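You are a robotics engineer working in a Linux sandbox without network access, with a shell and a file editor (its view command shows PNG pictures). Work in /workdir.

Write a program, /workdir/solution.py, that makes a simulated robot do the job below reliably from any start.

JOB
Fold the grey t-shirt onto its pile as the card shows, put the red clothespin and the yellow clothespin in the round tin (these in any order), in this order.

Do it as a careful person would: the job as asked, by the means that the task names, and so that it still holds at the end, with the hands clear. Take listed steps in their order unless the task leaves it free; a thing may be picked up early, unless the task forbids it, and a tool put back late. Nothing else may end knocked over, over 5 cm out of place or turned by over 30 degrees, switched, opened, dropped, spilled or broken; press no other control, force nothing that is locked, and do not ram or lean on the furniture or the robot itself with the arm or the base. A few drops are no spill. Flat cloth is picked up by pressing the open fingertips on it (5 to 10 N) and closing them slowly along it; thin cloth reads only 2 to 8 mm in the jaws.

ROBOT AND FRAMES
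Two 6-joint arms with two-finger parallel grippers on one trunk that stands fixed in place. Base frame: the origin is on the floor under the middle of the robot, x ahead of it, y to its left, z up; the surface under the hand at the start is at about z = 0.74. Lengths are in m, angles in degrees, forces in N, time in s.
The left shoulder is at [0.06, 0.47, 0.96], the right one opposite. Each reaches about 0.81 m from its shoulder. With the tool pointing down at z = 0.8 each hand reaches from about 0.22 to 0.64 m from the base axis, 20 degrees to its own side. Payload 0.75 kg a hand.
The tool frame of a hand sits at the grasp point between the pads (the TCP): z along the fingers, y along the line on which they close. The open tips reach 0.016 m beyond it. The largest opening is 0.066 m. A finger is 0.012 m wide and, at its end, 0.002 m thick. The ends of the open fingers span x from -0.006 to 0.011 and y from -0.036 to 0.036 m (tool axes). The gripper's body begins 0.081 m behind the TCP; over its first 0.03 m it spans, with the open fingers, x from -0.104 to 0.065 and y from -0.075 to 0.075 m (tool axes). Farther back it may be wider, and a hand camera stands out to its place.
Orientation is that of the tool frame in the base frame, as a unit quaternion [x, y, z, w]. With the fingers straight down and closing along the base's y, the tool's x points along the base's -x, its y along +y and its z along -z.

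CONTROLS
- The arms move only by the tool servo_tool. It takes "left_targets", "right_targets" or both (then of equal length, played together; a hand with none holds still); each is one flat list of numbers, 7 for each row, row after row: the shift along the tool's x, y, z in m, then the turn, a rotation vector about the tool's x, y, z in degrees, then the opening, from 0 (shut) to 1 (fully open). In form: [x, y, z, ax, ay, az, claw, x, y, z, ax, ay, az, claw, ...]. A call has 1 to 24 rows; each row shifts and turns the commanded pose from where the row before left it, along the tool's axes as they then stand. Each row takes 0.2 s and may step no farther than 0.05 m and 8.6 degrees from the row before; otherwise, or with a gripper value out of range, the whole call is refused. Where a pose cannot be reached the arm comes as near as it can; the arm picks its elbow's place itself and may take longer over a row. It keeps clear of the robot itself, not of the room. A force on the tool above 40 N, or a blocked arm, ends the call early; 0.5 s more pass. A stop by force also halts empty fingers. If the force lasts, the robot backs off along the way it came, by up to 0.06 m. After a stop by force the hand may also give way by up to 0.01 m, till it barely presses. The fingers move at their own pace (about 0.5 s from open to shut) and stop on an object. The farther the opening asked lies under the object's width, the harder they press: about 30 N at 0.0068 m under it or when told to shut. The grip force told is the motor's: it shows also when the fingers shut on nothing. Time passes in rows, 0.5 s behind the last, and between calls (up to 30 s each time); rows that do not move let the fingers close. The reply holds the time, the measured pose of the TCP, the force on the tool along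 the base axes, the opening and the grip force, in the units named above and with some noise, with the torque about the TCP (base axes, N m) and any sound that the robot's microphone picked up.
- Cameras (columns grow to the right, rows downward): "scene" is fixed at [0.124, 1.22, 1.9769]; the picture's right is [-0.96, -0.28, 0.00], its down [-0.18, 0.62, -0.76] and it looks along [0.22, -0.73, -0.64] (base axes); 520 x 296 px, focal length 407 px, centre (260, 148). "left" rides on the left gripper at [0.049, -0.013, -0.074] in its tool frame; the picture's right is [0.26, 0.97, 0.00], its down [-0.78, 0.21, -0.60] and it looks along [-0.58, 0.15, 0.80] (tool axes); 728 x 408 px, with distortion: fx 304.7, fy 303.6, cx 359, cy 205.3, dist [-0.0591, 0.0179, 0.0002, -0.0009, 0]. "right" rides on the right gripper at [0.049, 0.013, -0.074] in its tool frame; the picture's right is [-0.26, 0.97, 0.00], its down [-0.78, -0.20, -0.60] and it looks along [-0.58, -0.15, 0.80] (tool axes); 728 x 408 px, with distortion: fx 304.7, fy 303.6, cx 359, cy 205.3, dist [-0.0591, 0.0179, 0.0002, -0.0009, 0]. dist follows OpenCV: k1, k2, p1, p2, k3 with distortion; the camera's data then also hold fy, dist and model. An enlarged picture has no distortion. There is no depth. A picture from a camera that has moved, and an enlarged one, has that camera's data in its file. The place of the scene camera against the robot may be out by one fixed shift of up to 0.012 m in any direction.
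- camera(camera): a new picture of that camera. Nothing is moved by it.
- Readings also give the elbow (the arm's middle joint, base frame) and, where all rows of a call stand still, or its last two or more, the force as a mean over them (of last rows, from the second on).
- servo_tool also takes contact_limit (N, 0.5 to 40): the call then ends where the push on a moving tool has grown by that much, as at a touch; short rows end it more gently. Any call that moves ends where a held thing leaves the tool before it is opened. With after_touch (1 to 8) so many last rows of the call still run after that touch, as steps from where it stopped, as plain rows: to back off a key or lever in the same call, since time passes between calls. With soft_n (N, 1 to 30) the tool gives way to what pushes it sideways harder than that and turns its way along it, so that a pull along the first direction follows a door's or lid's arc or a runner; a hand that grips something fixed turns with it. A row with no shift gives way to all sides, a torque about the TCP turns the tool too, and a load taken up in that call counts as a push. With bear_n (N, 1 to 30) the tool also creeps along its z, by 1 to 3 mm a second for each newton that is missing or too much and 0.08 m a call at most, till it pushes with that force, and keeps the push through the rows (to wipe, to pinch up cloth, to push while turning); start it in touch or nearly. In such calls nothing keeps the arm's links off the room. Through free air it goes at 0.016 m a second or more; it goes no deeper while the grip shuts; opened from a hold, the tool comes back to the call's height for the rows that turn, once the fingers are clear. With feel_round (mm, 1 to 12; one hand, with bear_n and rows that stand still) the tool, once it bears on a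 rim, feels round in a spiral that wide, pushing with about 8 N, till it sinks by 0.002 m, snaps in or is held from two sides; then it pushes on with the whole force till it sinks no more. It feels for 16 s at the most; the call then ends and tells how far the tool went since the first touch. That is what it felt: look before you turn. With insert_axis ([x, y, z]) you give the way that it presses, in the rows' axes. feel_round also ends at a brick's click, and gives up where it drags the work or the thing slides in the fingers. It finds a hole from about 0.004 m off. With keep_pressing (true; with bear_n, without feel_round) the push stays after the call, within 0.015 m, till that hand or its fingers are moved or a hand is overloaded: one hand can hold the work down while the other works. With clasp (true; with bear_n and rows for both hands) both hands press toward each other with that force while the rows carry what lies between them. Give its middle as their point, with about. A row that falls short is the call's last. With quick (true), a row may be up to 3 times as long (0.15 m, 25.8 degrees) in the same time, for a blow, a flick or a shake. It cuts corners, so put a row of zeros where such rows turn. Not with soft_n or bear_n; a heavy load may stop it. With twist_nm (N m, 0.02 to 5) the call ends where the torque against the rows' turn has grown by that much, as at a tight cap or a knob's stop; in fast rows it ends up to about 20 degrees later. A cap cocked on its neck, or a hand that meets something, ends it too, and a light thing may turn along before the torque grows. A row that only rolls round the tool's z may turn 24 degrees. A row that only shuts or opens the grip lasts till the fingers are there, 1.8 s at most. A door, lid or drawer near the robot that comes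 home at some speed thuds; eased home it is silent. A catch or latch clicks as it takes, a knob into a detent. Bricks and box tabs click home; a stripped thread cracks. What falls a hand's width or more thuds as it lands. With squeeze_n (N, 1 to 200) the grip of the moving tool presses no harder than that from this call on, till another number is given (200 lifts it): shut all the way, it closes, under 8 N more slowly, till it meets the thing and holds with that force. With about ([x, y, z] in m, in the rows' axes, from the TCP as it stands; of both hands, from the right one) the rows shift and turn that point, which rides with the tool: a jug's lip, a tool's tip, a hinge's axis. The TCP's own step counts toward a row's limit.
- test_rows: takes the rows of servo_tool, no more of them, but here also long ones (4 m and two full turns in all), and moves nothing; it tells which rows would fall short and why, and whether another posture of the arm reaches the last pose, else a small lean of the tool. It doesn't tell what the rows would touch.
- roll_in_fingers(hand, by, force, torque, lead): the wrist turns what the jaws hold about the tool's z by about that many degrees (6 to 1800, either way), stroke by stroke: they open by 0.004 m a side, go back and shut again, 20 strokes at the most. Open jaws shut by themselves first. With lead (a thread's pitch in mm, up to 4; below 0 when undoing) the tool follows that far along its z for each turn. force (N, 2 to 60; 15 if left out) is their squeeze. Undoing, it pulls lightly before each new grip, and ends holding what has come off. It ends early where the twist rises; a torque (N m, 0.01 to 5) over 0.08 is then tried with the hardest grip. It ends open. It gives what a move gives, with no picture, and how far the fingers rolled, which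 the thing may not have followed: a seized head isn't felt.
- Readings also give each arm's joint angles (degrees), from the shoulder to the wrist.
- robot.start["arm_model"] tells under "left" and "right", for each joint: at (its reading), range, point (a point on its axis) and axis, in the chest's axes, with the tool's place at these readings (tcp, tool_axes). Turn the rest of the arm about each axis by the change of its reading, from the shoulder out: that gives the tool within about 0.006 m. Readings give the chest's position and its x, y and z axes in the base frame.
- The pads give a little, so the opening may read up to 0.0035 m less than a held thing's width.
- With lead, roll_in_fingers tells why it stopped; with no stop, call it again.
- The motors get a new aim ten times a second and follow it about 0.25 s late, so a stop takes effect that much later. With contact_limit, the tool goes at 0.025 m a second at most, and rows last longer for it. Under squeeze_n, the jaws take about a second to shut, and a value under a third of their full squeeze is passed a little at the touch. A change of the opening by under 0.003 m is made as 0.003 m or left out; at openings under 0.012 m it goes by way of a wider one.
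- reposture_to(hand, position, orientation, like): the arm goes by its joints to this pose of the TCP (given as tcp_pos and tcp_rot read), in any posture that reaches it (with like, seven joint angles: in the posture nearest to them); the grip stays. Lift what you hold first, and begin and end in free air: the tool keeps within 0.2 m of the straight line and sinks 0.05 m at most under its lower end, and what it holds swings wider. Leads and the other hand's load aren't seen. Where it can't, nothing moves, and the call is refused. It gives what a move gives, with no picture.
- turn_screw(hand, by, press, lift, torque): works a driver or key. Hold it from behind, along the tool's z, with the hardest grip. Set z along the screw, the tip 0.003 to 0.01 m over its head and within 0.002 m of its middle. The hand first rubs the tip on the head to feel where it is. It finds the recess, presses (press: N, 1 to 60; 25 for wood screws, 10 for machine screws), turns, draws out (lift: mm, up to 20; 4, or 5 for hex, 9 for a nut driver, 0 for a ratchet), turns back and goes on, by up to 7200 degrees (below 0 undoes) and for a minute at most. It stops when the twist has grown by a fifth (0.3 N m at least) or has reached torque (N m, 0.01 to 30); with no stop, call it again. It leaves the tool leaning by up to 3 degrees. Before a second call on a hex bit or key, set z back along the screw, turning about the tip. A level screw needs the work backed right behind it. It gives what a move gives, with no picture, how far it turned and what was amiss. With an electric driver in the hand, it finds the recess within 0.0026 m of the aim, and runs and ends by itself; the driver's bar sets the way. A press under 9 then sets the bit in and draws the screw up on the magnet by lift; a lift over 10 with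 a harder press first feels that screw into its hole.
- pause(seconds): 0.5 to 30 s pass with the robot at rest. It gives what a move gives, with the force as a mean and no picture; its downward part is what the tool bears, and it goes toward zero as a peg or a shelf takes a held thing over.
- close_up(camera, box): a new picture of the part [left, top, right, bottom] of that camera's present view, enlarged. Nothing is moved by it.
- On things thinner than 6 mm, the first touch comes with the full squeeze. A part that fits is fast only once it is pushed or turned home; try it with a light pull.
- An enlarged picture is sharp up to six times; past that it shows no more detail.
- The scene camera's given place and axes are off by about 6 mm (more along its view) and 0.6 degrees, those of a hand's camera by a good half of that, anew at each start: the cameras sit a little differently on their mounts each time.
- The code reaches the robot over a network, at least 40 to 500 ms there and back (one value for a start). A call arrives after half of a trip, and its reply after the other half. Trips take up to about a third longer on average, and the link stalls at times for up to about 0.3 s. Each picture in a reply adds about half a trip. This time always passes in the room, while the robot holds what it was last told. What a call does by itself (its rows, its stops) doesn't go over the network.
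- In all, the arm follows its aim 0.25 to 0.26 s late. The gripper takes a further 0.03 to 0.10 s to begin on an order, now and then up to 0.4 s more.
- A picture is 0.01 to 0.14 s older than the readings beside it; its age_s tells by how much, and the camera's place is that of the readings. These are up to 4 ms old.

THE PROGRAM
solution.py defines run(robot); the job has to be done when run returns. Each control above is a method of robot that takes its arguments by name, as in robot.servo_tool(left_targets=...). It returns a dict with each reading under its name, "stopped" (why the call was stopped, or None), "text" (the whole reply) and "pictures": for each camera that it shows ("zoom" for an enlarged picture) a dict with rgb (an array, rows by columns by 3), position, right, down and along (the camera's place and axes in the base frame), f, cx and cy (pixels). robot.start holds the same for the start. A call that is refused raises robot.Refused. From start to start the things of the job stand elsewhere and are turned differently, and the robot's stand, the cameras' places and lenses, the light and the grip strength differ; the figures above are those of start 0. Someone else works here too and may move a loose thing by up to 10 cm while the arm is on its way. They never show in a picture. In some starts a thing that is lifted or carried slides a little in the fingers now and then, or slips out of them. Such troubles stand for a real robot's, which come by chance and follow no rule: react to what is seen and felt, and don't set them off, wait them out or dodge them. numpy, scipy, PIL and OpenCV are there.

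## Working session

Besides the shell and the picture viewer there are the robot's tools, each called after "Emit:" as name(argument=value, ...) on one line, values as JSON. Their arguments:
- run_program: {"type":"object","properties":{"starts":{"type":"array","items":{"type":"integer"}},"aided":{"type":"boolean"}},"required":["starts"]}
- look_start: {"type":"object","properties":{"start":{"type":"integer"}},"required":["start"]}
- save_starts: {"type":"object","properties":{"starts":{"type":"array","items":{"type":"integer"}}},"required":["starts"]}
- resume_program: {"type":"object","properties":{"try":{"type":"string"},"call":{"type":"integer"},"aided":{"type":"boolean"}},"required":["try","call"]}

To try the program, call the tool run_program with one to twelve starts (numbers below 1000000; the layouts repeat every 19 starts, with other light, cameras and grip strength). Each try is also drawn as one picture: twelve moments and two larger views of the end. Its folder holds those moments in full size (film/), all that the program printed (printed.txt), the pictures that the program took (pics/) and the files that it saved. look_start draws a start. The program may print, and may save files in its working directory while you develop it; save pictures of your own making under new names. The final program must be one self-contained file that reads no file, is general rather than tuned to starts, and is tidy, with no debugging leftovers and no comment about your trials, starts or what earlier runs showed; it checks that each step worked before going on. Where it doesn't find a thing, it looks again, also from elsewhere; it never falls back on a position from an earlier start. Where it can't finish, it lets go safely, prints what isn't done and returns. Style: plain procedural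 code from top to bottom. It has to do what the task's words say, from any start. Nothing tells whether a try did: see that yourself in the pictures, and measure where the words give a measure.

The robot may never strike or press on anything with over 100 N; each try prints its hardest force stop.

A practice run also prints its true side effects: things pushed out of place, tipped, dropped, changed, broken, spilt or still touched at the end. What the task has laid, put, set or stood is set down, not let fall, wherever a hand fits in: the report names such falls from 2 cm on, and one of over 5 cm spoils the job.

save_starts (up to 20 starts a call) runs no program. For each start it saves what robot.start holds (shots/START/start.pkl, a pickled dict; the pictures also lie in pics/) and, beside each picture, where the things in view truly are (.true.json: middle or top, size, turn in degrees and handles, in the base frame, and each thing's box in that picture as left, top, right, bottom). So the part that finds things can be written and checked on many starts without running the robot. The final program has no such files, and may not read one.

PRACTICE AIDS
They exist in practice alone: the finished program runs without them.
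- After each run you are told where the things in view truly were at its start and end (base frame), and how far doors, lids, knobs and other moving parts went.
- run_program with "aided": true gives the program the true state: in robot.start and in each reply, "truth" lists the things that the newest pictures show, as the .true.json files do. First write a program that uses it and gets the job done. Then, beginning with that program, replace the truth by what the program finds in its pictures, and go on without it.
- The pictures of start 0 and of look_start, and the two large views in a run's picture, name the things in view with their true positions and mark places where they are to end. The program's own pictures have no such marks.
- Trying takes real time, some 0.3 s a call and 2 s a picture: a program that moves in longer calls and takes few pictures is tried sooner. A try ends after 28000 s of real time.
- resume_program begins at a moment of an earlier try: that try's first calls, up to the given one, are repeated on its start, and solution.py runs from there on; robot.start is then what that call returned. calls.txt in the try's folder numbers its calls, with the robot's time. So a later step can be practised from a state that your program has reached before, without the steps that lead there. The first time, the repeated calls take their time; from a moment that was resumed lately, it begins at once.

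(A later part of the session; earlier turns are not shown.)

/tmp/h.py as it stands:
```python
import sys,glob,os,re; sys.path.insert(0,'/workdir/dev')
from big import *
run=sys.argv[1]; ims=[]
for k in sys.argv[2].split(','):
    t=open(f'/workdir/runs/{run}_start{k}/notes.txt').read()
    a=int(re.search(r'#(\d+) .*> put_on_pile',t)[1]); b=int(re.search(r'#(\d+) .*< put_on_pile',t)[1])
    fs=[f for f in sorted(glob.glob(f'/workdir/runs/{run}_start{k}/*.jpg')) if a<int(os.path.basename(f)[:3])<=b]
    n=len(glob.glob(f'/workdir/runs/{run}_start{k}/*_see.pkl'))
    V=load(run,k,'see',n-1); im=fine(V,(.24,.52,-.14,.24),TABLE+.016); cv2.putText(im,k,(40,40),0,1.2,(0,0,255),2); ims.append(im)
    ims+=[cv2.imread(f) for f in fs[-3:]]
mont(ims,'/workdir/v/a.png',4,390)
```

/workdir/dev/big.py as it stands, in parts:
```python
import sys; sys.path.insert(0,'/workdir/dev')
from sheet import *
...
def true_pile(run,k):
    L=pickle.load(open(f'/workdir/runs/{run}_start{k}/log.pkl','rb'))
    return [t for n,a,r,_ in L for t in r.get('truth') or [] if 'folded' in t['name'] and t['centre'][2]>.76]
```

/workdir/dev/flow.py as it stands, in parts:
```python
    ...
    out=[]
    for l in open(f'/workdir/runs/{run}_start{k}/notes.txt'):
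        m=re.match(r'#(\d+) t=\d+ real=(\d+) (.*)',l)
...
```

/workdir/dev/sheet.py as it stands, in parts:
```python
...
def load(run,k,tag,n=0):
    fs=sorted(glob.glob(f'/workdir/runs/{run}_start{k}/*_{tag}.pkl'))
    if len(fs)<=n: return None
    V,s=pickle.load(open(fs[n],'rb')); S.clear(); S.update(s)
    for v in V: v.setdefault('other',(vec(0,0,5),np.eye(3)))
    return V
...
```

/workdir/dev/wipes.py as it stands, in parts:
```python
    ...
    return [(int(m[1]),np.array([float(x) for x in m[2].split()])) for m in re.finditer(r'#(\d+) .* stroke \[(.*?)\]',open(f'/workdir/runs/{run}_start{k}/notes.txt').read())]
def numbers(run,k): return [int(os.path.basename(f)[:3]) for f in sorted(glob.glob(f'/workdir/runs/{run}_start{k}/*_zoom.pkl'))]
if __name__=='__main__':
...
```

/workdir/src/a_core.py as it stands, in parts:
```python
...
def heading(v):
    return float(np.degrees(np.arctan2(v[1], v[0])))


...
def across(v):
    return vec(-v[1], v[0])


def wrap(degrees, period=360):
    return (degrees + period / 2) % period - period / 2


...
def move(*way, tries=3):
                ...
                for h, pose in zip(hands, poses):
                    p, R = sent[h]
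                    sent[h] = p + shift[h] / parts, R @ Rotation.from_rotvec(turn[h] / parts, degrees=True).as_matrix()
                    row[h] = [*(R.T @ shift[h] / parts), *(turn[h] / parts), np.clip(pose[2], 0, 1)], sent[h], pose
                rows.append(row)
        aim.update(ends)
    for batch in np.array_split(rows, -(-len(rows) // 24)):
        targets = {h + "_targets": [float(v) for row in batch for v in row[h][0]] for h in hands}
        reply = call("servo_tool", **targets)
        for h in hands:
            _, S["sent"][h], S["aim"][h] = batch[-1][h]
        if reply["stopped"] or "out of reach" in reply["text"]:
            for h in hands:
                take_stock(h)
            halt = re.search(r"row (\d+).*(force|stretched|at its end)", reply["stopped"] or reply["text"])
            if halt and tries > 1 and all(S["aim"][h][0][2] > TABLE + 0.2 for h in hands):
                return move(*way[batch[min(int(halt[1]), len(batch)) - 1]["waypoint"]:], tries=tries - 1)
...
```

```bash
cd /workdir; cat src/b_see.py
```

```text
# ---------------------------------------------------------------- looking at the table

# Postures of the left arm (the right one mirrors them) for the first look round.
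SURVEY = [(-42, 27, 73, 0, 82, 0), (-40, 15, 85, 10, 70, 40), (-40, -1, 66, 24, 112, 39),
          (-36, -24, 74, -24, 112, -29), (-30, 0, 100, -35, 75, -60), (-15, 6, 43, -55, 107, -100),
          (20, -22, 60, -25, 110, -90), (0, -17, 31, 0, 98, -160), (-32, 1, 33, -9, 90, -160),
          (-28, -4, 42, -48, 112, -101)]
OVERVIEW = SURVEY[-1]
ASIDE = (10, *OVERVIEW[1:])
TIN_RADIUS, TIN_RIM = 0.055, TABLE + 0.05
PINS = ("red", "yellow")
SIZE = {"tin": TIN_RADIUS, "red": 0.037, "yellow": 0.037}
GRIPPER = np.array([*itertools.product((-0.11, 0.08), (-0.08, 0.08), (-0.07, -0.2)), (0, 0, 0.016)])
# Charts are top views: rows run along x, columns along y.
CELL = 0.002
CORNER = vec(0.1, -0.9)
GRID = np.stack(np.meshgrid(np.arange(0.1, 0.9, CELL), np.arange(-0.9, 0.64, CELL), indexing="ij"), -1)


def cell_of(xy):
    """Column and row of points, as OpenCV wants them."""
    return np.round((np.asarray(xy)[..., :2] - CORNER) / CELL).astype(np.int32)[..., ::-1]


def disc(radius):
    size = 2 * int(round(radius / CELL)) + 1
    return cv2.getStructuringElement(cv2.MORPH_ELLIPSE, (size, size))


def grown(mask, margin):
    """The mask widened by a margin, or narrowed by a negative one."""
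    change = cv2.dilate if margin > 0 else cv2.erode
    return change(mask.astype(np.uint8), disc(abs(margin))) > 0


def blobs(mask):
    """The connected parts of a mask, largest first."""
    count, labels, stats, _ = cv2.connectedComponentsWithStats(mask.astype(np.uint8))
    return [labels == n for n in sorted(range(1, count), key=lambda n: -stats[n, 4])[:12]]


def area(mask):
    return mask.sum() * CELL * CELL


def filled(mask):
    outlines, _ = cv2.findContours(mask.astype(np.uint8), cv2.RETR_EXTERNAL, cv2.CHAIN_APPROX_NONE)
    return cv2.drawContours(np.zeros(mask.shape, np.uint8), outlines, -1, 1, -1) > 0


def outline(mask):
    outlines, _ = cv2.findContours(mask.astype(np.uint8), cv2.RETR_EXTERNAL, cv2.CHAIN_APPROX_NONE)
    return CORNER + CELL * max(outlines, key=len)[:, 0, ::-1]


def patch(corners):
    return cv2.fillPoly(np.zeros(GRID.shape[:2], np.uint8), [cell_of(corners)], 1) > 0


def spot_of(xy, radius):
    return np.linalg.norm(GRID - xy, axis=2) < radius


def clearance(mask):
    """For each spot, how far it is from the mask."""
    return CELL * cv2.distanceTransform((~mask).astype(np.uint8), cv2.DIST_L2, 5)


def value_at(image, xy):
    column, row = np.moveaxis(cell_of(xy), -1, 0)
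    return image[row.clip(0, image.shape[0] - 1), column.clip(0, image.shape[1] - 1)]


def hidden_by_hand(view, place, z):
    """The part of the level z that the other hand hides from a camera above it."""
    p, R = view["other"]
    corners = p + GRIPPER @ R.T
    if corners[:, 2].max() > place[2] - 0.1:
        return np.zeros(GRID.shape[:2], bool)
    shadow = place + (corners - place) * (place[2] - z) / (place[2] - corners[:, 2:])
    return patch(cv2.convexHull(shadow[:, :2].astype(np.float32))[:, 0])


def tones(rgb, wood):
    """Colours as they compare with the wood's."""
    red, green, blue = np.moveaxis(np.log(rgb / wood), -1, 0)
    return {"light": green, "warm": red - blue, "red": (red - green > 0.45) & (red > -1.4),
            "yellow": (green - blue > 0.42) & (red - green < 0.17) & (green > -1.0)}


def chart(view, z):
    """A view laid onto the level z: its colours against the wood's, what it covers, how steeply."""
    points = np.dstack([GRID, np.full(GRID.shape[:2], z)])
    pixels, place = pixels_of(view, points)
    rgb = cv2.GaussianBlur(view["picture"]["rgb"].astype(np.float32), (0, 0), 0.6) + 3
    rgb = cv2.remap(rgb, pixels, None, cv2.INTER_LINEAR, borderValue=(3, 3, 3))
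    seen = (cv2.remap(view["clear"], pixels, None, cv2.INTER_NEAREST) > 0) & ~hidden_by_hand(view, place, z)
    slant = np.linalg.norm(GRID - place[:2], axis=2) / (place[2] - z)
    if "wood" not in view:
        warm = seen & (rgb[..., 0] > 1.3 * rgb[..., 2]) & (rgb[..., 0] > 90) & S.get("table", GRID[..., 0] > 0.25)
        view["wood"] = np.median(rgb[warm], axis=0) if warm.sum() > 500 else vec(180, 150, 106)
    return {"seen": seen & (slant < 2.2), "slant": slant, "rgb": rgb, **tones(rgb, view["wood"])}


def merged(charts):
    """Each spot as the steepest view of it shows it."""
    best = np.argmin([np.where(c["seen"], c["slant"], 9) for c in charts], axis=0)
    rows, columns = np.indices(best.shape)
    return {key: np.array([c[key] for c in charts])[best, rows, columns] for key in charts[0]}


def is_wood(c, darkest=-1.0):
    return c["seen"] & (c["warm"] > -0.27) & (c["light"] > darkest) & ~c["yellow"] & ~c["red"]


def views_from(q, hands=HANDS):
    move({h: posture(h, q) for h in hands}, {"rows": 2})
    return [photograph(h) for h in hands]


def look(hands=HANDS):
    return views_from(OVERVIEW, hands)


def watching(hand, xy, distance):
    """Waypoint from which the hand's camera sees a place on the table as steeply as it can."""
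    azimuth = bearing(hand, xy)
    for lean in range(-10, 70, 4):
        R = tool(azimuth + 90, lean, azimuth)
        p = at(xy, TABLE) - R @ (distance * vec(-0.34, 0, 0.94) + vec(0.049, 0, -0.074))
        if reaches(hand, p, R):
            break
    return p, R, 1.0


def look_at(hand, xy, distance):
    move({hand: watching(hand, xy, distance)}, {"rows": 2})
    return [photograph(hand)]


def wood_share(views, z, darkest=-1.0):
    """For each spot of the level z, the share of the views in which it shows wood (-1 if unseen)."""
    charts = [chart(view, z) for view in views]
    seen = np.sum([c["seen"] for c in charts], axis=0)
    return np.where(seen > 0, np.sum([is_wood(c, darkest) for c in charts], axis=0) / np.maximum(seen, 1), -1)


def find_pin(views, colour):
    """Middle and heading of a clothespin that lies on the table, from the steepest view of it."""
    found, free = [], grown(S["table"], 0.02) & ~grown(S["pile"]["mask"], 0.016)
    for view in views:
        c = chart(view, TABLE + 0.007)
        for blob in blobs(grown(grown(c[colour] & c["seen"] & free, 0.004), -0.004)):
            points = GRID[blob]
            if len(points) < 50:
                break
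            along = np.linalg.svd(points - points.mean(0), full_matrices=False)[2]
            low, high = (points @ along.T).min(0), (points @ along.T).max(0)
            ring = grown(blob, 0.016) & ~grown(blob, 0.008)
            if 0.055 < high[0] - low[0] < 0.09 and high[1] - low[1] < 0.035 and c["seen"][ring].all() \
                    and is_wood(c)[ring].mean() > 0.5:
                found.append((c["slant"][blob].mean(), (low + high) / 2 @ along, heading(along[0])))
    return min(found, key=lambda f: f[0])[1:] if found else None


def find_tin(views):
    """Middle of the tin: at the height of its rim it is a disc of metal with wood all round."""
    share = wood_share(views, TIN_RIM, darkest=-0.55)
    metal, wood = (share >= 0) & (share < 0.4), np.where(share < 0, 0.5, share > 0.4)
    steps = np.arange(-36, 37) * CELL
    radius = np.hypot(*np.meshgrid(steps, steps))

    def mean_over(image, inner, outer):
        ring = ((radius >= inner) & (radius <= outer)).astype(np.float32)
        return cv2.filter2D(image.astype(np.float32), -1, ring / ring.sum())

    score = (mean_over(metal, 0, 0.04) + mean_over(metal, 0.04, TIN_RADIUS - 0.002)
             + mean_over(wood, TIN_RADIUS + 0.002, 0.07)) * (S["table"] & ~S["tall"] & ~S["pile"]["mask"])
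    return GRID[score > score.max() - 0.01].mean(0) if score.max() > 2.62 else None


def find_thing(views, name):
    """Middle and heading of the tin or a clothespin, or None."""
    if name in PINS:
        return find_pin(views, name)
    middle = find_tin(views)
    return None if middle is None else (middle, 0.0)


def find_pile(views):
    """Footprint of the pile and the way its collars point; the print lies at the end away from them."""
    share = wood_share(views, TABLE + 0.03)
    c = merged([chart(view, TABLE + 0.035) for view in views])
    solid = (((share >= 0) & (share < 0.35) & (c["light"] < -0.2)) | grown(c["yellow"], 0.004)) & S["table"]
    solid = filled(grown(grown(solid, 0.004), -0.004))
    best = None
    for core in blobs(grown(solid, -0.04)):
        blob = grown(core, 0.056) & solid
        _, size, angle = cv2.minAreaRect(GRID[blob].astype(np.float32))
        mark = blob & c["yellow"]
        square = area(blob) / (size[0] * size[1])
        if 0.03 < area(blob) < 0.08 and area(mark) > 0.002 and (best is None or square > best[0]):
            middle = GRID[blob].mean(0)
            rough = heading(middle - GRID[mark].mean(0))
            best = square, {"mask": blob, "middle": middle, "collar": toward(rough + wrap(angle - rough, 90))}
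    return best[1] if best and best[0] > 0.8 else None


def map_table(views):
    """Note the table's edges and what stands on it for good. Returns False if the pile isn't found."""
    share = wood_share(views, TABLE)
    top = blobs(grown(share > 0.85, -0.012))[0]
    x, y = GRID[..., 0], GRID[..., 1]
    S["near"] = np.percentile(np.where(top, x, 9).min(0)[top.any(0)], 30) - 0.012
    S["left"] = np.percentile(np.where(top, y, -9).max(1)[top.any(1)], 60) + 0.012
    S["right"] = np.percentile(np.where(top, y, 9).min(1)[top.any(1)], 25) - 0.012
    S["table"] = (x > S["near"]) & (y < S["left"]) & (y > S["right"])
    S["pile"] = find_pile(views)
    if S["pile"] is None:
        return False
    c = merged([chart(view, TABLE) for view in views])
    solid = S["table"] & (share >= 0) & (share < 0.3) & ~c["yellow"] & ~c["red"]
    white = grown(grown(solid & (c["light"] > -0.15), 0.008), -0.02)
    S["tall"] = np.any([grown(blob, 0.02) for blob in blobs(white) if GRID[blob][:, 0].max() > 0.7] + [x > 9], axis=0)
    # The shirt is laid out with the middle of its near edge here and its collar to the left.
    S["spot"] = vec(max(0.285, S["near"] + 0.027), min(0.06, S["left"] - 0.275))
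    return True


def find_shirt(views, z=TABLE + 0.004):
    """Mask of the shirt that is being worked on, and of its print; None if it isn't seen."""
    c = merged([chart(view, z) for view in views])
    free = S["table"] & ~S["tall"] & ~grown(S["pile"]["mask"], 0.012)
    for name, (middle, _) in S["things"].items():
        free &= ~spot_of(middle, SIZE[name] + 0.012)
    cloth = c["seen"] & free & (((c["warm"] < -0.27) & (c["light"] < 0.1)) | c["yellow"])
    parts = blobs(grown(grown(filled(grown(grown(cloth, 0.004), -0.004)), -0.006), 0.006))
    if not parts or area(parts[0]) < 0.008:
        return None
    return {"mask": parts[0], "print": grown(parts[0], -0.006) & c["yellow"], "chart": c}


def see_shirt(*hands, thick=False):
    """Look at the shirt with these hands' cameras."""
    for _ in range(3):
        if move({h: posture(h, OVERVIEW) for h in hands}, {"rows": 1}):
            break
        rise(hands, 0.25)
    return find_shirt([photograph(h) for h in hands], TABLE + (0.016 if thick else 0.004))


# The outline of a flat t-shirt: so far to the right of its middle line, so far up from its hem.
SLEEVE_TIP, HEM_CORNER = (0.272, 0.36), (0.173, 0.0)
TOP_EDGE = [(0.0, 0.457), (0.035, 0.462), (0.057, 0.475), (0.16, 0.431), SLEEVE_TIP, (0.212, 0.27)]
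HALF = np.array([*TOP_EDGE, (0.174, 0.282), HEM_CORNER])
PATTERN = np.vstack([HALF, HALF[:0:-1] * (-1, 1)])


def on_pattern(fit, points):
    """Where points of the pattern lie on the table."""
    return fit["hem"] + np.asarray(points) @ np.array([-across(fit["up"]), fit["up"]])


def fit_pattern(shirt, collars, beyond):
    """Match the pattern to the part of the shirt beyond an x, with its collar toward one of the headings.

    Gives the middle of the hem, the way up to the collar, and the mean gap between the outlines.
    """
    valid = shirt["chart"]["seen"] & (GRID[..., 0] > beyond) & (GRID[..., 1] < S["left"] - 0.01)
    weight = (valid * (2 * shirt["mask"] - 1)).astype(np.float32)[::2, 200::2]
    fits = []
    for collar in collars:
        up = toward(collar)
        corners = on_pattern({"hem": -0.23 * up, "up": up}, PATTERN)[:, ::-1] / (2 * CELL) + 75
        stencil = cv2.fillPoly(np.zeros((151, 151), np.uint8), [np.round(8 * corners).astype(np.int32)], 1, shift=3)
        score = cv2.filter2D(weight, -1, stencil.astype(np.float32), borderType=cv2.BORDER_CONSTANT)
        _, best, _, (column, row) = cv2.minMaxLoc(score)
        fits.append((best, collar, GRID[::2, 200::2][row, column] - 0.23 * up))
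    best, collar, hem = max(fits, key=lambda fit: fit[0])
    edge = CELL * max(value_at(valid, outline(shirt["mask"])).sum(), 1)
    return {"hem": hem, "up": toward(collar), "gap": (np.sum(weight > 0) - best) * (2 * CELL) ** 2 / edge, "edge": edge}


def fit_part(shirt, fit, corners):
    """Refine a match for the part of the pattern's outline that runs through these corners."""
    points = np.vstack([np.linspace(a, b, int(length(vec(*b) - a) / 0.005)) for a, b in zip(corners, corners[1:])])
    edge, fit = cKDTree(outline(shirt["mask"])), dict(fit)
    for _ in range(80):
        placed = on_pattern(fit, points)
        placed = placed[placed[:, 1] <= max(S["left"] - 0.012, np.percentile(placed[:, 1], 20))]
        misses, nearest = edge.query(placed)
        weight = 1 / (0.004 + misses)
        a, b = (np.average(p, 0, weight) for p in (placed, edge.data[nearest]))
        H = (weight[:, None] * (placed - a)).T @ (edge.data[nearest] - b)
        R = spin(2, heading((H[0, 0] + H[1, 1], H[0, 1] - H[1, 0])))[:2, :2]
        fit.update(hem=b + R @ (fit["hem"] - a), up=R @ fit["up"], gap=np.percentile(misses, 90))
    return fit


def survey():
    """Look all round, calibrate arms and cameras, and find everything. Returns what is missing."""
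    views = []
    for postures in (SURVEY, SURVEY[-2::-1]):
        views += [view for q in postures for view in views_from(q)]
        calibrate(views[-2 * len(SURVEY):])
        missing = ["pile"]
        if map_table(views):
            found = {name: find_thing(views[4:], name) for name in SIZE}
            S["things"] = {name: place for name, place in found.items() if place is not None}
            heap = find_shirt(views[-4:])
            S["heap"] = heap and heap["mask"]
            missing = [name for name in SIZE if found[name] is None] + ["shirt"] * (heap is None)
        if not missing:
            break
    return missing
```

```bash
cd /workdir; python /tmp/h.py 019 35,37,24,33,28 2>&1 | tail -3
```

```text
(no output)
```

View /workdir/v/a.png

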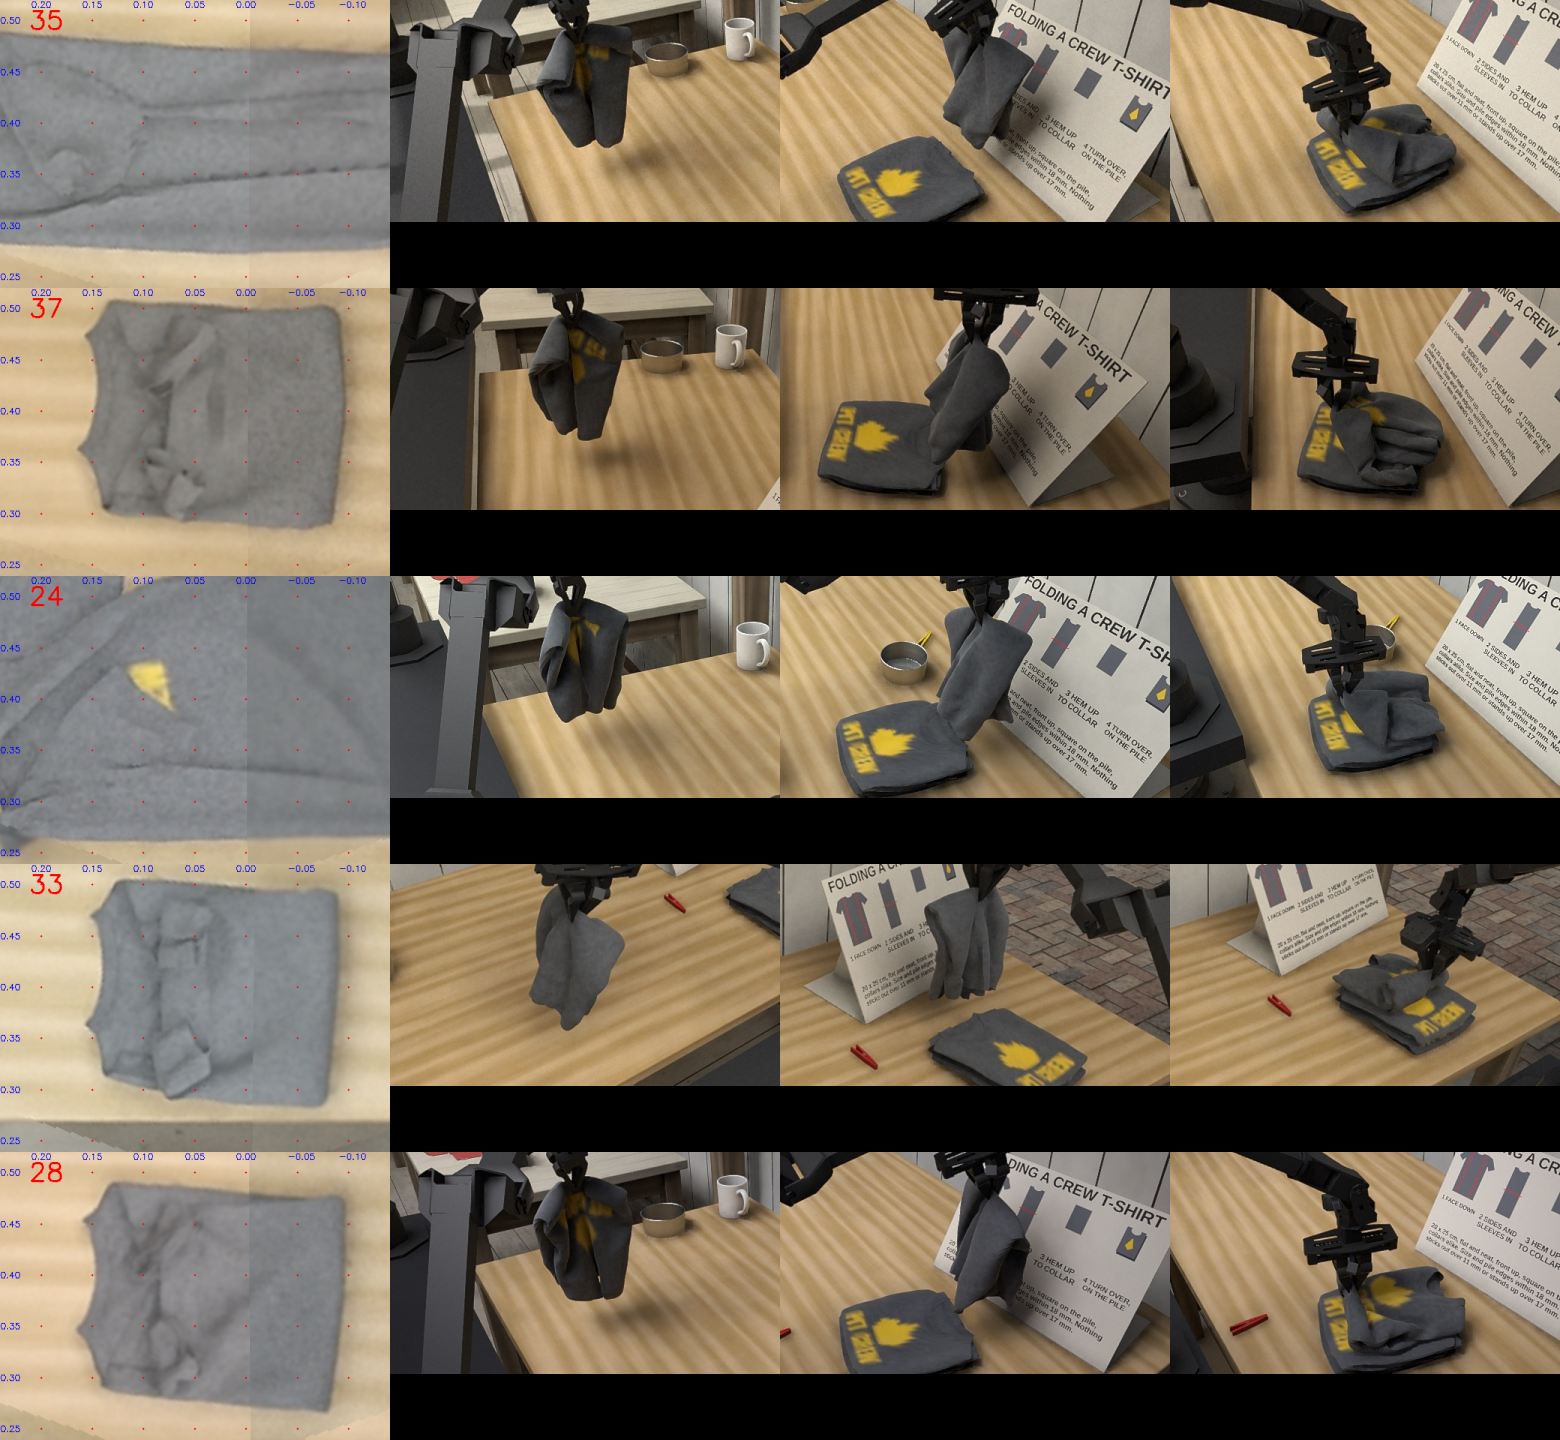

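```bash
cd /workdir; python dev/wipes.py 019 19,20,21,25,28,32,33,34,37 ends 6 rgb 2>&1 | tail -3
```

```text
(no output)
```

View /workdir/v/a.png

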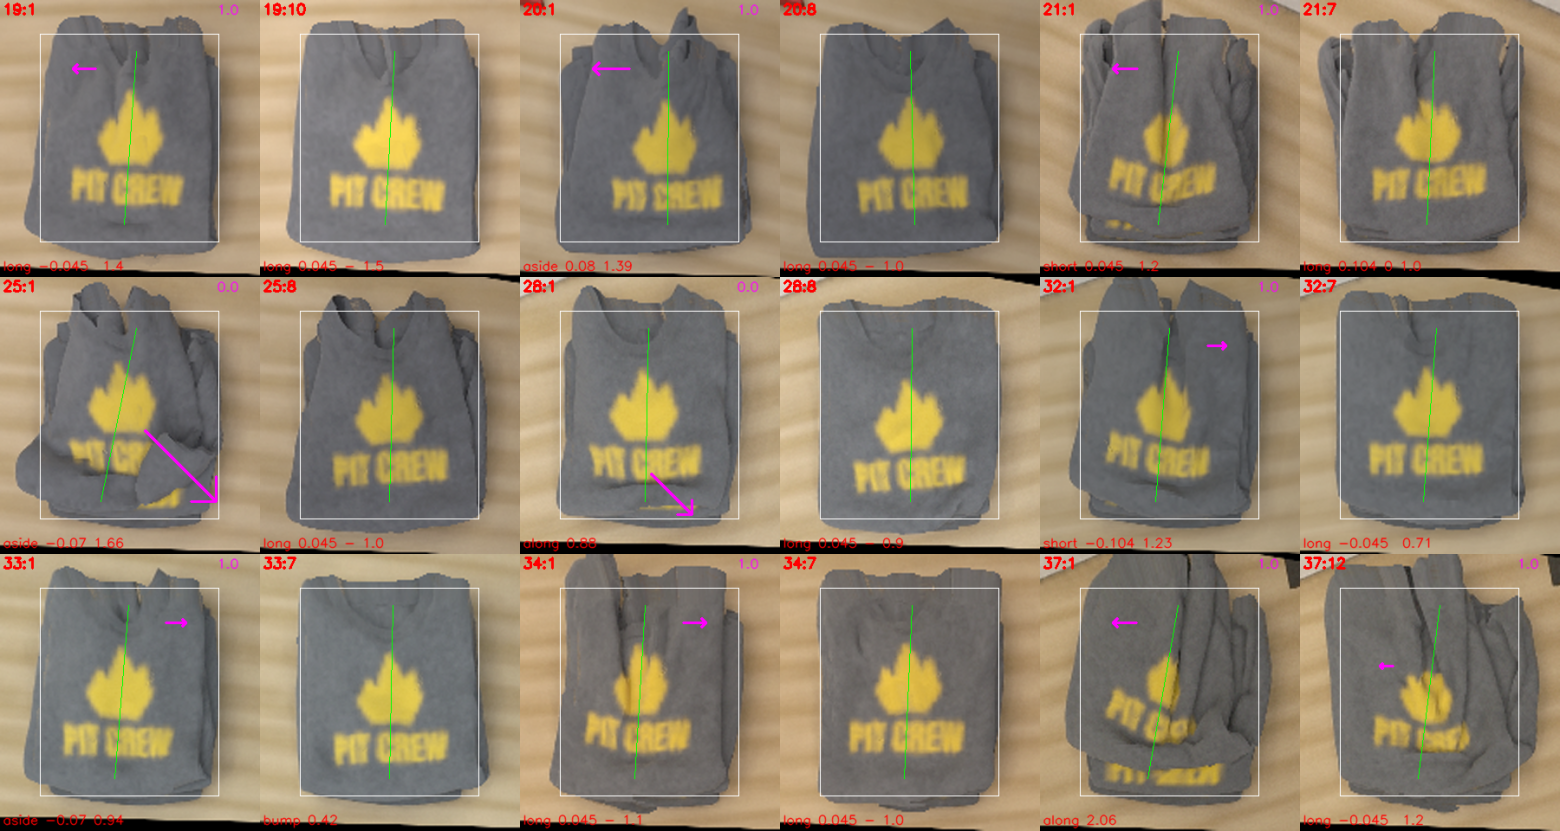

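```bash
cd /workdir; cat > /tmp/t.py <<'E'
import sys,glob,os,re,pickle; sys.path.insert(0,'/workdir/dev')
from big import *
for run,ks in (('018',range(0,40)),('019',range(0,40))):
  for k in ks:
    f=f'/workdir/runs/{run}_start{k}/notes.txt'
    if not os.path.exists(f): continue
    t=open(f).read()
    m=re.search(r'#(\d+) .*> put_on_pile',t)
    if not m: continue
    a=int(m[1]); m=re.search(r'#(\d+) .*< put_on_pile',t)
    if not m: continue
    b=int(m[1])
    L=pickle.load(open(f'/workdir/runs/{run}_start{k}/log.pkl','rb'))
    z=sorted(glob.glob(f'/workdir/runs/{run}_start{k}/*_zoom.pkl'))[1]
    st=pickle.load(open(z,'rb'))[1]; P=st['pile']
    sv=[l[2] for l in L[a:b] if l[0]=='servo_tool'][-4:]
    def lean(r):
        R=Rotation.from_quat(r['right_tcp_rot']).as_matrix(); c=P['collar']
        return '%3.0f/%3.0f y%4.0f'%(np.degrees(np.arcsin(R[:2,2]@c)),np.degrees(np.arcsin(R[:2,2]@across(c))), wrap(heading(R[:2,1])-heading(c),180))
    box=re.findall(r'< box_of (.*)',t[:t.index('> put_on_pile')])[-1]
    print(run,k,np.round(P['middle'],2),'%4.0f'%heading(P['collar']),box,[ (round(r['right_opening']*1000,1),round(r['right_grasp_force'])) for r in sv[1:3]],[lean(r) for r in sv[1:3]])
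E
python /tmp/t.py
```

```text
018 3 [ 0.43 -0.61]   25 L 0.254 W 0.203 F 0.94 [(6.5, 6), (6.5, 6)] [' -0/  2 y   0', ' -0/  2 y   0']
018 4 [ 0.4  -0.72]    6 L 0.234 W 0.203 F 0.93 [(6.5, 13), (6.8, 13)] ['  1/ -3 y  -0', '  1/ -3 y   2']
018 6 [ 0.42 -0.46]    4 L 0.243 W 0.211 F 0.91 [(6.6, 9), (6.6, 9)] ['  1/ -1 y  -0', '  1/ -1 y   1']
018 7 [ 0.45 -0.61]    4 L 0.253 W 0.194 F 0.94 [(7.2, 12), (7.2, 11)] ['  5/ -2 y   1', ' -0/ -0 y   2']
018 9 [ 0.5  -0.53]  -16 L 0.245 W 0.214 F 0.89 [(7.6, 30), (7.6, 31)] [' 12/ -0 y   1', ' -2/ -2 y   4']
018 10 [ 0.43 -0.73]   30 L 0.236 W 0.212 F 0.89 [(6.7, 26), (6.7, 27)] ['  1/  3 y  -1', '  2/  3 y  -3']
018 11 [ 0.5  -0.52]   17 L 0.244 W 0.212 F 0.91 [(7.2, 23), (7.0, 23)] ['  8/ -5 y   2', ' -3/ -1 y   5']
018 12 [ 0.4  -0.51]   17 L 0.256 W 0.219 F 0.91 [(6.7, 12), (6.9, 12)] ['  2/  0 y   2', '  2/  0 y   2']
018 14 [ 0.46 -0.57]    5 L 0.245 W 0.214 F 0.89 [(6.8, 7), (6.8, 7)] ['  7/  0 y   1', '  3/  1 y   1']
018 16 [ 0.55 -0.47]    0 L 0.248 W 0.206 F 0.94 [(8.6, 24), (8.6, 23)] [' 26/ -1 y   1', ' -0/ -1 y   2']
018 17 [ 0.47 -0.63]   -5 L 0.248 W 0.226 F 0.91 [(7.2, 27), (7.2, 27)] [' 14/  3 y  -5', '  2/  5 y  -7']
019 19 [ 0.42 -0.49]   -4 L 0.252 W 0.215 F 0.92 [(5.7, 17), (5.7, 16)] [' -0/  3 y   0', ' -1/  3 y  -2']
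019 20 [ 0.41 -0.67]   12 L 0.250 W 0.217 F 0.93 [(6.8, 33), (6.8, 33)] [' -2/ -4 y  -2', ' -3/ -2 y   4']
019 21 [ 0.46 -0.68]   23 L 0.248 W 0.212 F 0.93 [(6.1, 4), (6.1, 4)] ['  6/ -1 y  -1', '  1/  3 y  -3']
019 24 [ 0.44 -0.63]  -10 L 0.239 W 0.218 F 0.90 [(6.8, 3), (6.8, 4)] ['  1/ -1 y  -3', ' -2/  0 y  -1']
019 25 [ 0.42 -0.46]    4 L 0.249 W 0.213 F 0.93 [(7.3, 27), (7.3, 27)] ['  1/ -1 y  -1', '  0/ -1 y   1']
019 28 [ 0.5  -0.53]  -16 L 0.254 W 0.209 F 0.93 [(4.9, 33), (4.9, 33)] [' 15/  0 y   1', ' -2/ -2 y   3']
019 32 [ 0.48 -0.56]  -10 L 0.254 W 0.211 F 0.93 [(6.8, 3), (6.8, 4)] [' 13/  2 y  -0', ' -2/  2 y  -0']
019 33 [ 0.46 -0.57]    4 L 0.240 W 0.213 F 0.92 [(7.8, 16), (7.8, 16)] ['  6/ -0 y   1', '  3/  1 y   1']
019 34 [ 0.4  -0.56]   -5 L 0.253 W 0.205 F 0.94 [(6.3, 6), (6.6, 6)] [' -0/  2 y   0', ' -1/  2 y   0']
019 35 [ 0.55 -0.47]   -0 L 0.246 W 0.216 F 0.92 [(6.3, 10), (6.3, 10)] [' 26/ -1 y   1', ' -1/ -1 y   2']
019 37 [ 0.42 -0.57]  -17 L 0.251 W 0.217 F 0.92 [(7.2, 7), (7.2, 8)] [' -4/ -0 y  -3', ' -4/ -0 y  -2']
```

```bash
cd /workdir; cat src/c_things.py; grep -n "put_on_pile" runs/019_start37/notes.txt | cut -c1-100; ls runs/019_start37/*.pkl | tr '\n' ' '; cat dev/x_air.py | head -40; cat dev/big.py | head -40
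```

```text
# ---------------------------------------------------------------- the tin and the clothespins

WORK_AREA = np.array([(0.1, -0.31), (0.6, -0.31), (0.72, -0.22), (0.72, 0.16), (0.58, 0.26), (0.1, 0.29)])


def opening(hand):
    return S["reply"][hand + "_opening"]


def height(hand):
    return fingertips(*where(hand))[2] - TABLE


def span(hand, xy):
    """Level distance from a shoulder."""
    return np.linalg.norm(np.asarray(xy)[..., :2] - SHOULDER[hand][:2], axis=-1)


def tips_at(xy, above, R, grip=None):
    """Waypoint with the fingertips so far above a place on the table."""
    return tcp_for(at(xy, TABLE + above), R), R, grip


def rise(hands, above):
    """Take the hands straight up till the fingertips are at least so high."""
    low = {h: (S["aim"][h][0] + (above - height(h)) * UP, None, None) for h in hands if height(h) < above - 0.02}
    if low:
        move(low)


def stand_back(hand):
    """Bring a hand out of the other one's way."""
    if SIDE[hand] * S["aim"][hand][0][1] < 0.36 or height(hand) < 0.12:
        rise([hand], 0.15)
        move({hand: (vec(0.3, 0.42 * SIDE[hand], 1.05), tool(90), 1.0)})


def obstacles(*ignored):
    blocked = ~S["table"] | S["tall"] | S["pile"]["mask"] | S["heap"]
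    for name, (middle, _) in S["things"].items():
        if name not in ignored:
            blocked |= spot_of(middle, SIZE[name])
    return blocked


def look_for(name, hand):
    """Find a thing afresh: from close by, else from above, else from all round."""
    stand_back(other(hand))
    found = find_thing(look_at(hand, S["things"][name][0], 0.36), name)
    for postures in ([OVERVIEW], SURVEY[2:8]):
        if found is None:
            found = find_thing([view for q in postures for view in views_from(q)], name)
    if found is not None:
        S["things"][name] = found
    return found is not None


def plan_carry(name, goal, steepest=44, askew=12):
    """Hand, place of the grip against the thing's middle, and the tool's axes at both ends; or None.

    The tin is taken by its wall and keeps its heading; a clothespin is taken across its middle.
    """
    start, turn = S["things"][name]
    if name in PINS:
        grips = [(turn + side + off, 0) for side in (90, -90) for off in (0, -askew, askew)]
        swings, above = sorted(range(-180, 180, 15), key=abs), 0.0
    else:
        grips = [(closing, side) for closing in range(0, 360, 12) for side in (1, -1)]
        swings, above = [0], 0.025
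    for tilt, lean in itertools.product((0, 8, 14), sorted(range(-28, steepest + 1, 4), key=abs)):
        plans = []
        for hand, (closing, side) in itertools.product(HANDS, grips):
            R = tipped(tool(closing, lean, closing - 90), tilt, 180)
            offset = side * (TIN_RADIUS - 0.002) * toward(closing)
            first = tips_at(start + offset, above, R)[:2]
            if max(span(hand, start), span(hand, goal)) > 0.75 or not (reaches(hand, *first) and clears_stand(*first)):
                continue
            for swing in swings:
                last = tips_at(goal + offset, above, spin(2, swing) @ R)[:2]
                if reaches(hand, *last) and clears_stand(*last):
                    rolls = joints_for(hand, *first)[5], joints_for(hand, *last)[5]
                    skew = abs(wrap(closing - turn - 90, 180)) if name in PINS else 0
                    cost = max(np.abs(rolls)) + abs(rolls[0] - rolls[1]) + 8 * skew + 200 * span(hand, goal)
                    plans.append((cost, hand, offset, R, last[1]))
                    break
        if plans:
            return min(plans, key=lambda plan: plan[0])[1:]
    return None


def lower_to(hand, xy, above, R, grip, rows=()):
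    """Bring the fingertips down to a height over a place, making up for the arm's lag."""
    move({hand: tips_at(xy, above + 0.035, R)}, {hand: tips_at(xy, above + 0.02, R), "step": 0.015})
    p = tips_at(xy, above, R)[0] + np.clip(lag(hand), -0.012, 0.012)
    return move({hand: (p, R, None), "step": 0.01}, {"rows": 1}, {hand: (None, None, grip)}, *rows)


def carry(name, goal, plan, drop=0.0, over=0.02):
    """Take a thing to a place, so far over the table, and set it down. Returns False if it got lost."""
    hand, offset, first, last = plan
    start = S["things"][name][0]
    above = 0.003 if name in PINS else TIN_RIM - TABLE - 0.022
    move({hand: tips_at(start + offset, 0.13, first, 0.7 if name in PINS else 0.6)})
    held = lower_to(hand, start + offset, above, first, 0.0) and (name not in PINS or opening(hand) > 0.006)
    if held:
        held = move({hand: tips_at(start + offset, above + over, first), "step": 0.02},
                    {hand: tips_at(goal + offset, above + over, last), "step": 0.03})
        held = held and (name not in PINS or opening(hand) > 0.006)
    if held:
        if over > 0.04:
            move({hand: tips_at(goal + offset + lag(hand)[:2], above + drop + 0.03, last), "step": 0.02})
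        p = tips_at(goal + offset, above + drop - 0.003, last)[0] + np.clip(lag(hand), -0.01, 0.01)
        move({hand: (p, last, None), "step": 0.01}, {"rows": 2})
        S["things"][name] = goal, S["things"][name][1] + heading(last[:2, 1]) - heading(first[:2, 1])
    p = S["aim"][hand][0]
    move({hand: (None, None, 0.38)}, {hand: (p + 0.07 * UP, None, None), "step": 0.025}, {hand: (p + 0.14 * UP, None, 0.6)})
    return held


def way_to(name, goal, blocked):
    """The next place to take a thing to: the goal itself, or a corner or change of hands on the way."""
    start = S["things"][name][0]
    room = clearance(blocked)
    need = min(SIZE[name] + 0.015, value_at(room, start), value_at(room, goal)) - 0.003
    open_places = (room > SIZE[name] + 0.01) & (GRID[..., 0] > 0.28) & ~spot_of(start, 0.08)
    stops = np.vstack([goal, GRID[::10, ::10][open_places[::10, ::10]]])
    shares = np.linspace(0, 1, 25)[:, None, None]
    detour = np.arange(len(stops)) > 0
    cost = 0.1 * detour
    for end in (start, goal):
        tight = np.maximum(need - value_at(room, end + shares * (stops - end)).min(0), 0)
        stretch = np.min([np.maximum(span(h, stops), span(h, end)) + 0.1 * np.maximum(span(h, stops) - 0.6, 0) * detour
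                          for h in HANDS], axis=0)
        cost = cost + np.linalg.norm(stops - end, axis=1) + (50 if name == "tin" else 0.5) * tight
        cost = cost + 2 * np.maximum(stretch - 0.6, 0) * np.where(detour, 1.5, 1) + 50 * np.maximum(stretch - 0.715, 0)
    return stops[np.argmin(cost)]


def plan_leg_of(name, stop):
    """The place nearest to a stop that a thing can be carried to, and the plan; at a pinch it is taken askew."""
    start = S["things"][name][0]
    for askew in (12, 28, 44) if name in PINS else (0,):
        for end in np.linspace(stop, start, int(length(stop - start) / 0.015) + 3)[:-2]:
            plan = plan_carry(name, end, askew=askew)
            if plan is not None:
                return end, plan
    return stop, None


def nearer_hand(*places):
    return min(HANDS, key=lambda h: max(span(h, xy) for xy in places))


def bring(name, goal, near_enough=0.025):
    """Move a thing over the table to a place, leg by leg, looking at it before and after each."""
    hand = nearer_hand(S["things"][name][0], goal)
    for _ in range(6):
        if not look_for(name, hand):
            return False
        start = S["things"][name][0]
        if length(goal - start) < near_enough:
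            return True
        blocked = obstacles(name)
        stop, plan = plan_leg_of(name, way_to(name, goal, blocked))
        if plan is None:
            return False
        hand = plan[0]
        stand_back(other(hand))
        line = start + np.linspace(0, 1, 25)[:, None] * (stop - start)
        free = name == "tin" or value_at(clearance(blocked & S["table"]), line).min() > 0.04
        carry(name, stop, plan, over=0.02 if free else 0.11)
    return False


def parking_place(name, taken, *ignored):
    """A place for a thing that is well clear of the area that the shirt needs."""
    start, size = S["things"][name][0], SIZE[name]
    places = GRID[::5, ::5][np.all(GRID[::5, ::5] > (0.28, -0.81), axis=2)]
    aside = value_at(clearance(taken), places) - size
    room = value_at(clearance(obstacles(name, *ignored) & S["table"]), places) - size
    edge = value_at(clearance(~S["table"]), places) - size
    stretch = np.min([span(h, places) for h in HANDS], axis=0)
    direct = np.min([np.maximum(span(h, places), span(h, start)) for h in HANDS], axis=0) < 0.715
    score = (np.minimum(aside, 0.05) + 0.25 * np.minimum(aside, 0.1) + 2 * np.minimum(room, 0.03)
             + 4 * np.minimum(edge, 0.01) + 0.02 * direct + 0.015 * (places[:, 1] > 0.1)
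             - 0.04 * np.linalg.norm(places - start, axis=1)
             - 0.3 * np.maximum(stretch - 0.62, 0) - 9 * np.maximum(stretch - 0.71, 0) - (stretch < 0.22))
    return places[np.argmax(score)]


def clear_work_area():
    """Put the clothespins and the tin aside, so that the shirt can be spread."""
    taken = patch(WORK_AREA + (0, S["spot"][1])) | S["pile"]["mask"] | S["tall"]
    home = S["tin home"] = S["things"]["tin"][0]
    place = parking_place("tin", taken, *PINS)
    corner = way_to("tin", place, obstacles("tin", *PINS))
    lane = cv2.polylines(np.zeros(taken.shape, np.uint8), [cell_of([home, corner, place])], False, 1) > 0
    for pin in sorted(PINS, key=lambda pin: -S["things"][pin][0][1]):
        bring(pin, parking_place(pin, taken | grown(lane, TIN_RADIUS - 0.02) | spot_of(place, TIN_RADIUS), "tin"))
    if look_for("tin", nearer_hand(home)):
        S["tin home"] = S["things"]["tin"][0]
        bring("tin", place, 0.02)


def is_in_tin(pin):
    """Look down into the tin for a clothespin."""
    middle = S["things"]["tin"][0]
    hand = nearer_hand(middle)
    stand_back(other(hand))
    c = chart(look_at(hand, middle, 0.36)[0], TIN_RIM)
    return area(c[pin] & c["seen"] & spot_of(middle, TIN_RADIUS)) > 0.0001


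def put_in_tin(pin, onto):
    """Set a clothespin down in the tin, on a floor so high; it changes hands on the way if need be."""
    for _ in range(5):
        if not look_for(pin, nearer_hand(S["things"][pin][0])):
            return is_in_tin(pin)
        plan = plan_carry(pin, S["things"]["tin"][0], steepest=28)
        if plan is None:
            bring(pin, handover_place(pin))
            continue
        if not look_for("tin", plan[0]) or not look_for(pin, plan[0]):
            continue
        plan = plan_carry(pin, S["things"]["tin"][0], steepest=28)
        if plan and carry(pin, S["things"]["tin"][0], plan, drop=onto, over=0.1) and is_in_tin(pin):
            return True
    return False


def handover_place(pin):
    """A free place for a clothespin from which the hand nearer to the tin can take it upright."""
    hand, start = nearer_hand(S["things"]["tin"][0]), S["things"][pin][0]
    places = GRID[::5, ::5][GRID[::5, ::5, 0] > 0.29]
    room = value_at(clearance(obstacles(pin)), places)
    cost = np.maximum(span(hand, places), span(nearer_hand(start), places)) + 5 * np.maximum(0.08 - room, 0)
    return places[np.argmin(cost + (np.linalg.norm(places - start, axis=1) < 0.04))]
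115:#205 t=550 real=3951 > put_on_pile
123:#221 t=592 real=4276 < put_on_pile True
runs/019_start37/030_see.pkl runs/019_start37/076_see.pkl runs/019_start37/083_see.pkl runs/019_start37/092_see.pkl runs/019_start37/101_see.pkl runs/019_start37/112_see.pkl runs/019_start37/119_see.pkl runs/019_start37/128_see.pkl runs/019_start37/132_see.pkl runs/019_start37/142_see.pkl runs/019_start37/149_see.pkl runs/019_start37/160_see.pkl runs/019_start37/164_see.pkl runs/019_start37/175_see.pkl runs/019_start37/186_see.pkl runs/019_start37/195_see.pkl runs/019_start37/204_see.pkl runs/019_start37/211_zoom.pkl runs/019_start37/227_zoom.pkl runs/019_start37/236_zoom.pkl runs/019_start37/245_zoom.pkl runs/019_start37/254_zoom.pkl runs/019_start37/263_zoom.pkl runs/019_start37/272_zoom.pkl runs/019_start37/281_zoom.pkl runs/019_start37/290_zoom.pkl runs/019_start37/299_zoom.pkl runs/019_start37/308_zoom.pkl runs/019_start37/317_zoom.pkl runs/019_start37/326_zoom.pkl runs/019_start37/log.pkl def experiment():
    global TABLE
    TABLE = 0.84
    e, m = S["spot"]; xc = e + 0.092; m = 0.03
    shirt = {"mask": patch(np.array([(xc - .1, m - .226), (xc + .1, m - .226), (xc + .1, m + .24), (xc - .1, m + .24)]))}
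    up, grips = hem_grips(shirt)
    axes = {h: pinch_axes(h, *g) for h, g in grips.items()}
    for h in HANDS: S["closing"][h] = heading(axes[h][:2, 1])
    note(grips, S["closing"])
    for a in (0.11, 0.0):
        ok = move({h: tips_at(grips[h][0], a, axes[h], 0.6) for h in HANDS})
        note(a, ok, [fingertips(*where(h)) for h in HANDS], [S["reply"][h + "_force"] for h in HANDS])
    snap("air", (xc, -0.15, 0.9), 0.3)
    for w in hem_way(up, grips):
        ok = move(w)
        note(ok, [fingertips(*where(h)) for h in HANDS], [lag(h) for h in HANDS], S["reply"]["text"][:100])
    snap("air", (xc, -0.05, 0.9), 0.3)
    let_go(*HANDS)
import sys; sys.path.insert(0,'/workdir/dev')
from sheet import *
def fine(V,box,z=TABLE+.004,res=0.0007):
    X,Y=np.meshgrid(np.arange(box[1],box[0],-res),np.arange(box[3],box[2],-res),indexing='ij'); P=np.dstack([X,Y,X*0+z]); best=np.full(X.shape,9.); out=np.zeros(X.shape+(3,),np.uint8)
    for v in V:
        px,place=pixels_of(v,P); sl=np.hypot(X-place[0],Y-place[1])/(place[2]-z); ok=(cv2.remap(v['clear'],px,None,cv2.INTER_NEAREST)>0)&(sl<best)
        out[ok]=cv2.remap(v['picture']['rgb'],px,None,cv2.INTER_CUBIC)[ok]; best[ok]=sl[ok]
    out=(255*(out/255)**0.6).astype(np.uint8)[...,::-1].copy()
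    for x in np.arange(np.ceil(box[0]/.05)*.05,box[1],.05):
        for y in np.arange(np.ceil(box[2]/.05)*.05,box[3],.05): cv2.circle(out,(int((box[3]-y)/res),int((box[1]-x)/res)),1,(0,0,255),-1)
        cv2.putText(out,'%.2f'%x,(0,int((box[1]-x)/res)+4),0,.4,(255,0,0),1)
    for y in np.arange(np.ceil(box[2]/.05)*.05,box[3],.05): cv2.putText(out,'%.2f'%y,(int((box[3]-y)/res)-14,10),0,.4,(255,0,0),1)
    return out
if __name__=='__main__':
    ims=[]
    for a in sys.argv[1:]:
        r,k,t,*n=a.split(':'); ims.append(fine(load(r,k,t,int(n[0]) if n else 0),(.18,.72,-.3,.34)))
    mont(ims,'/workdir/v/a.png',2,ims[0].shape[1])
def true_pile(run,k):
    L=pickle.load(open(f'/workdir/runs/{run}_start{k}/log.pkl','rb'))
    return [t for n,a,r,_ in L for t in r.get('truth') or [] if 'folded' in t['name'] and t['centre'][2]>.76]
```

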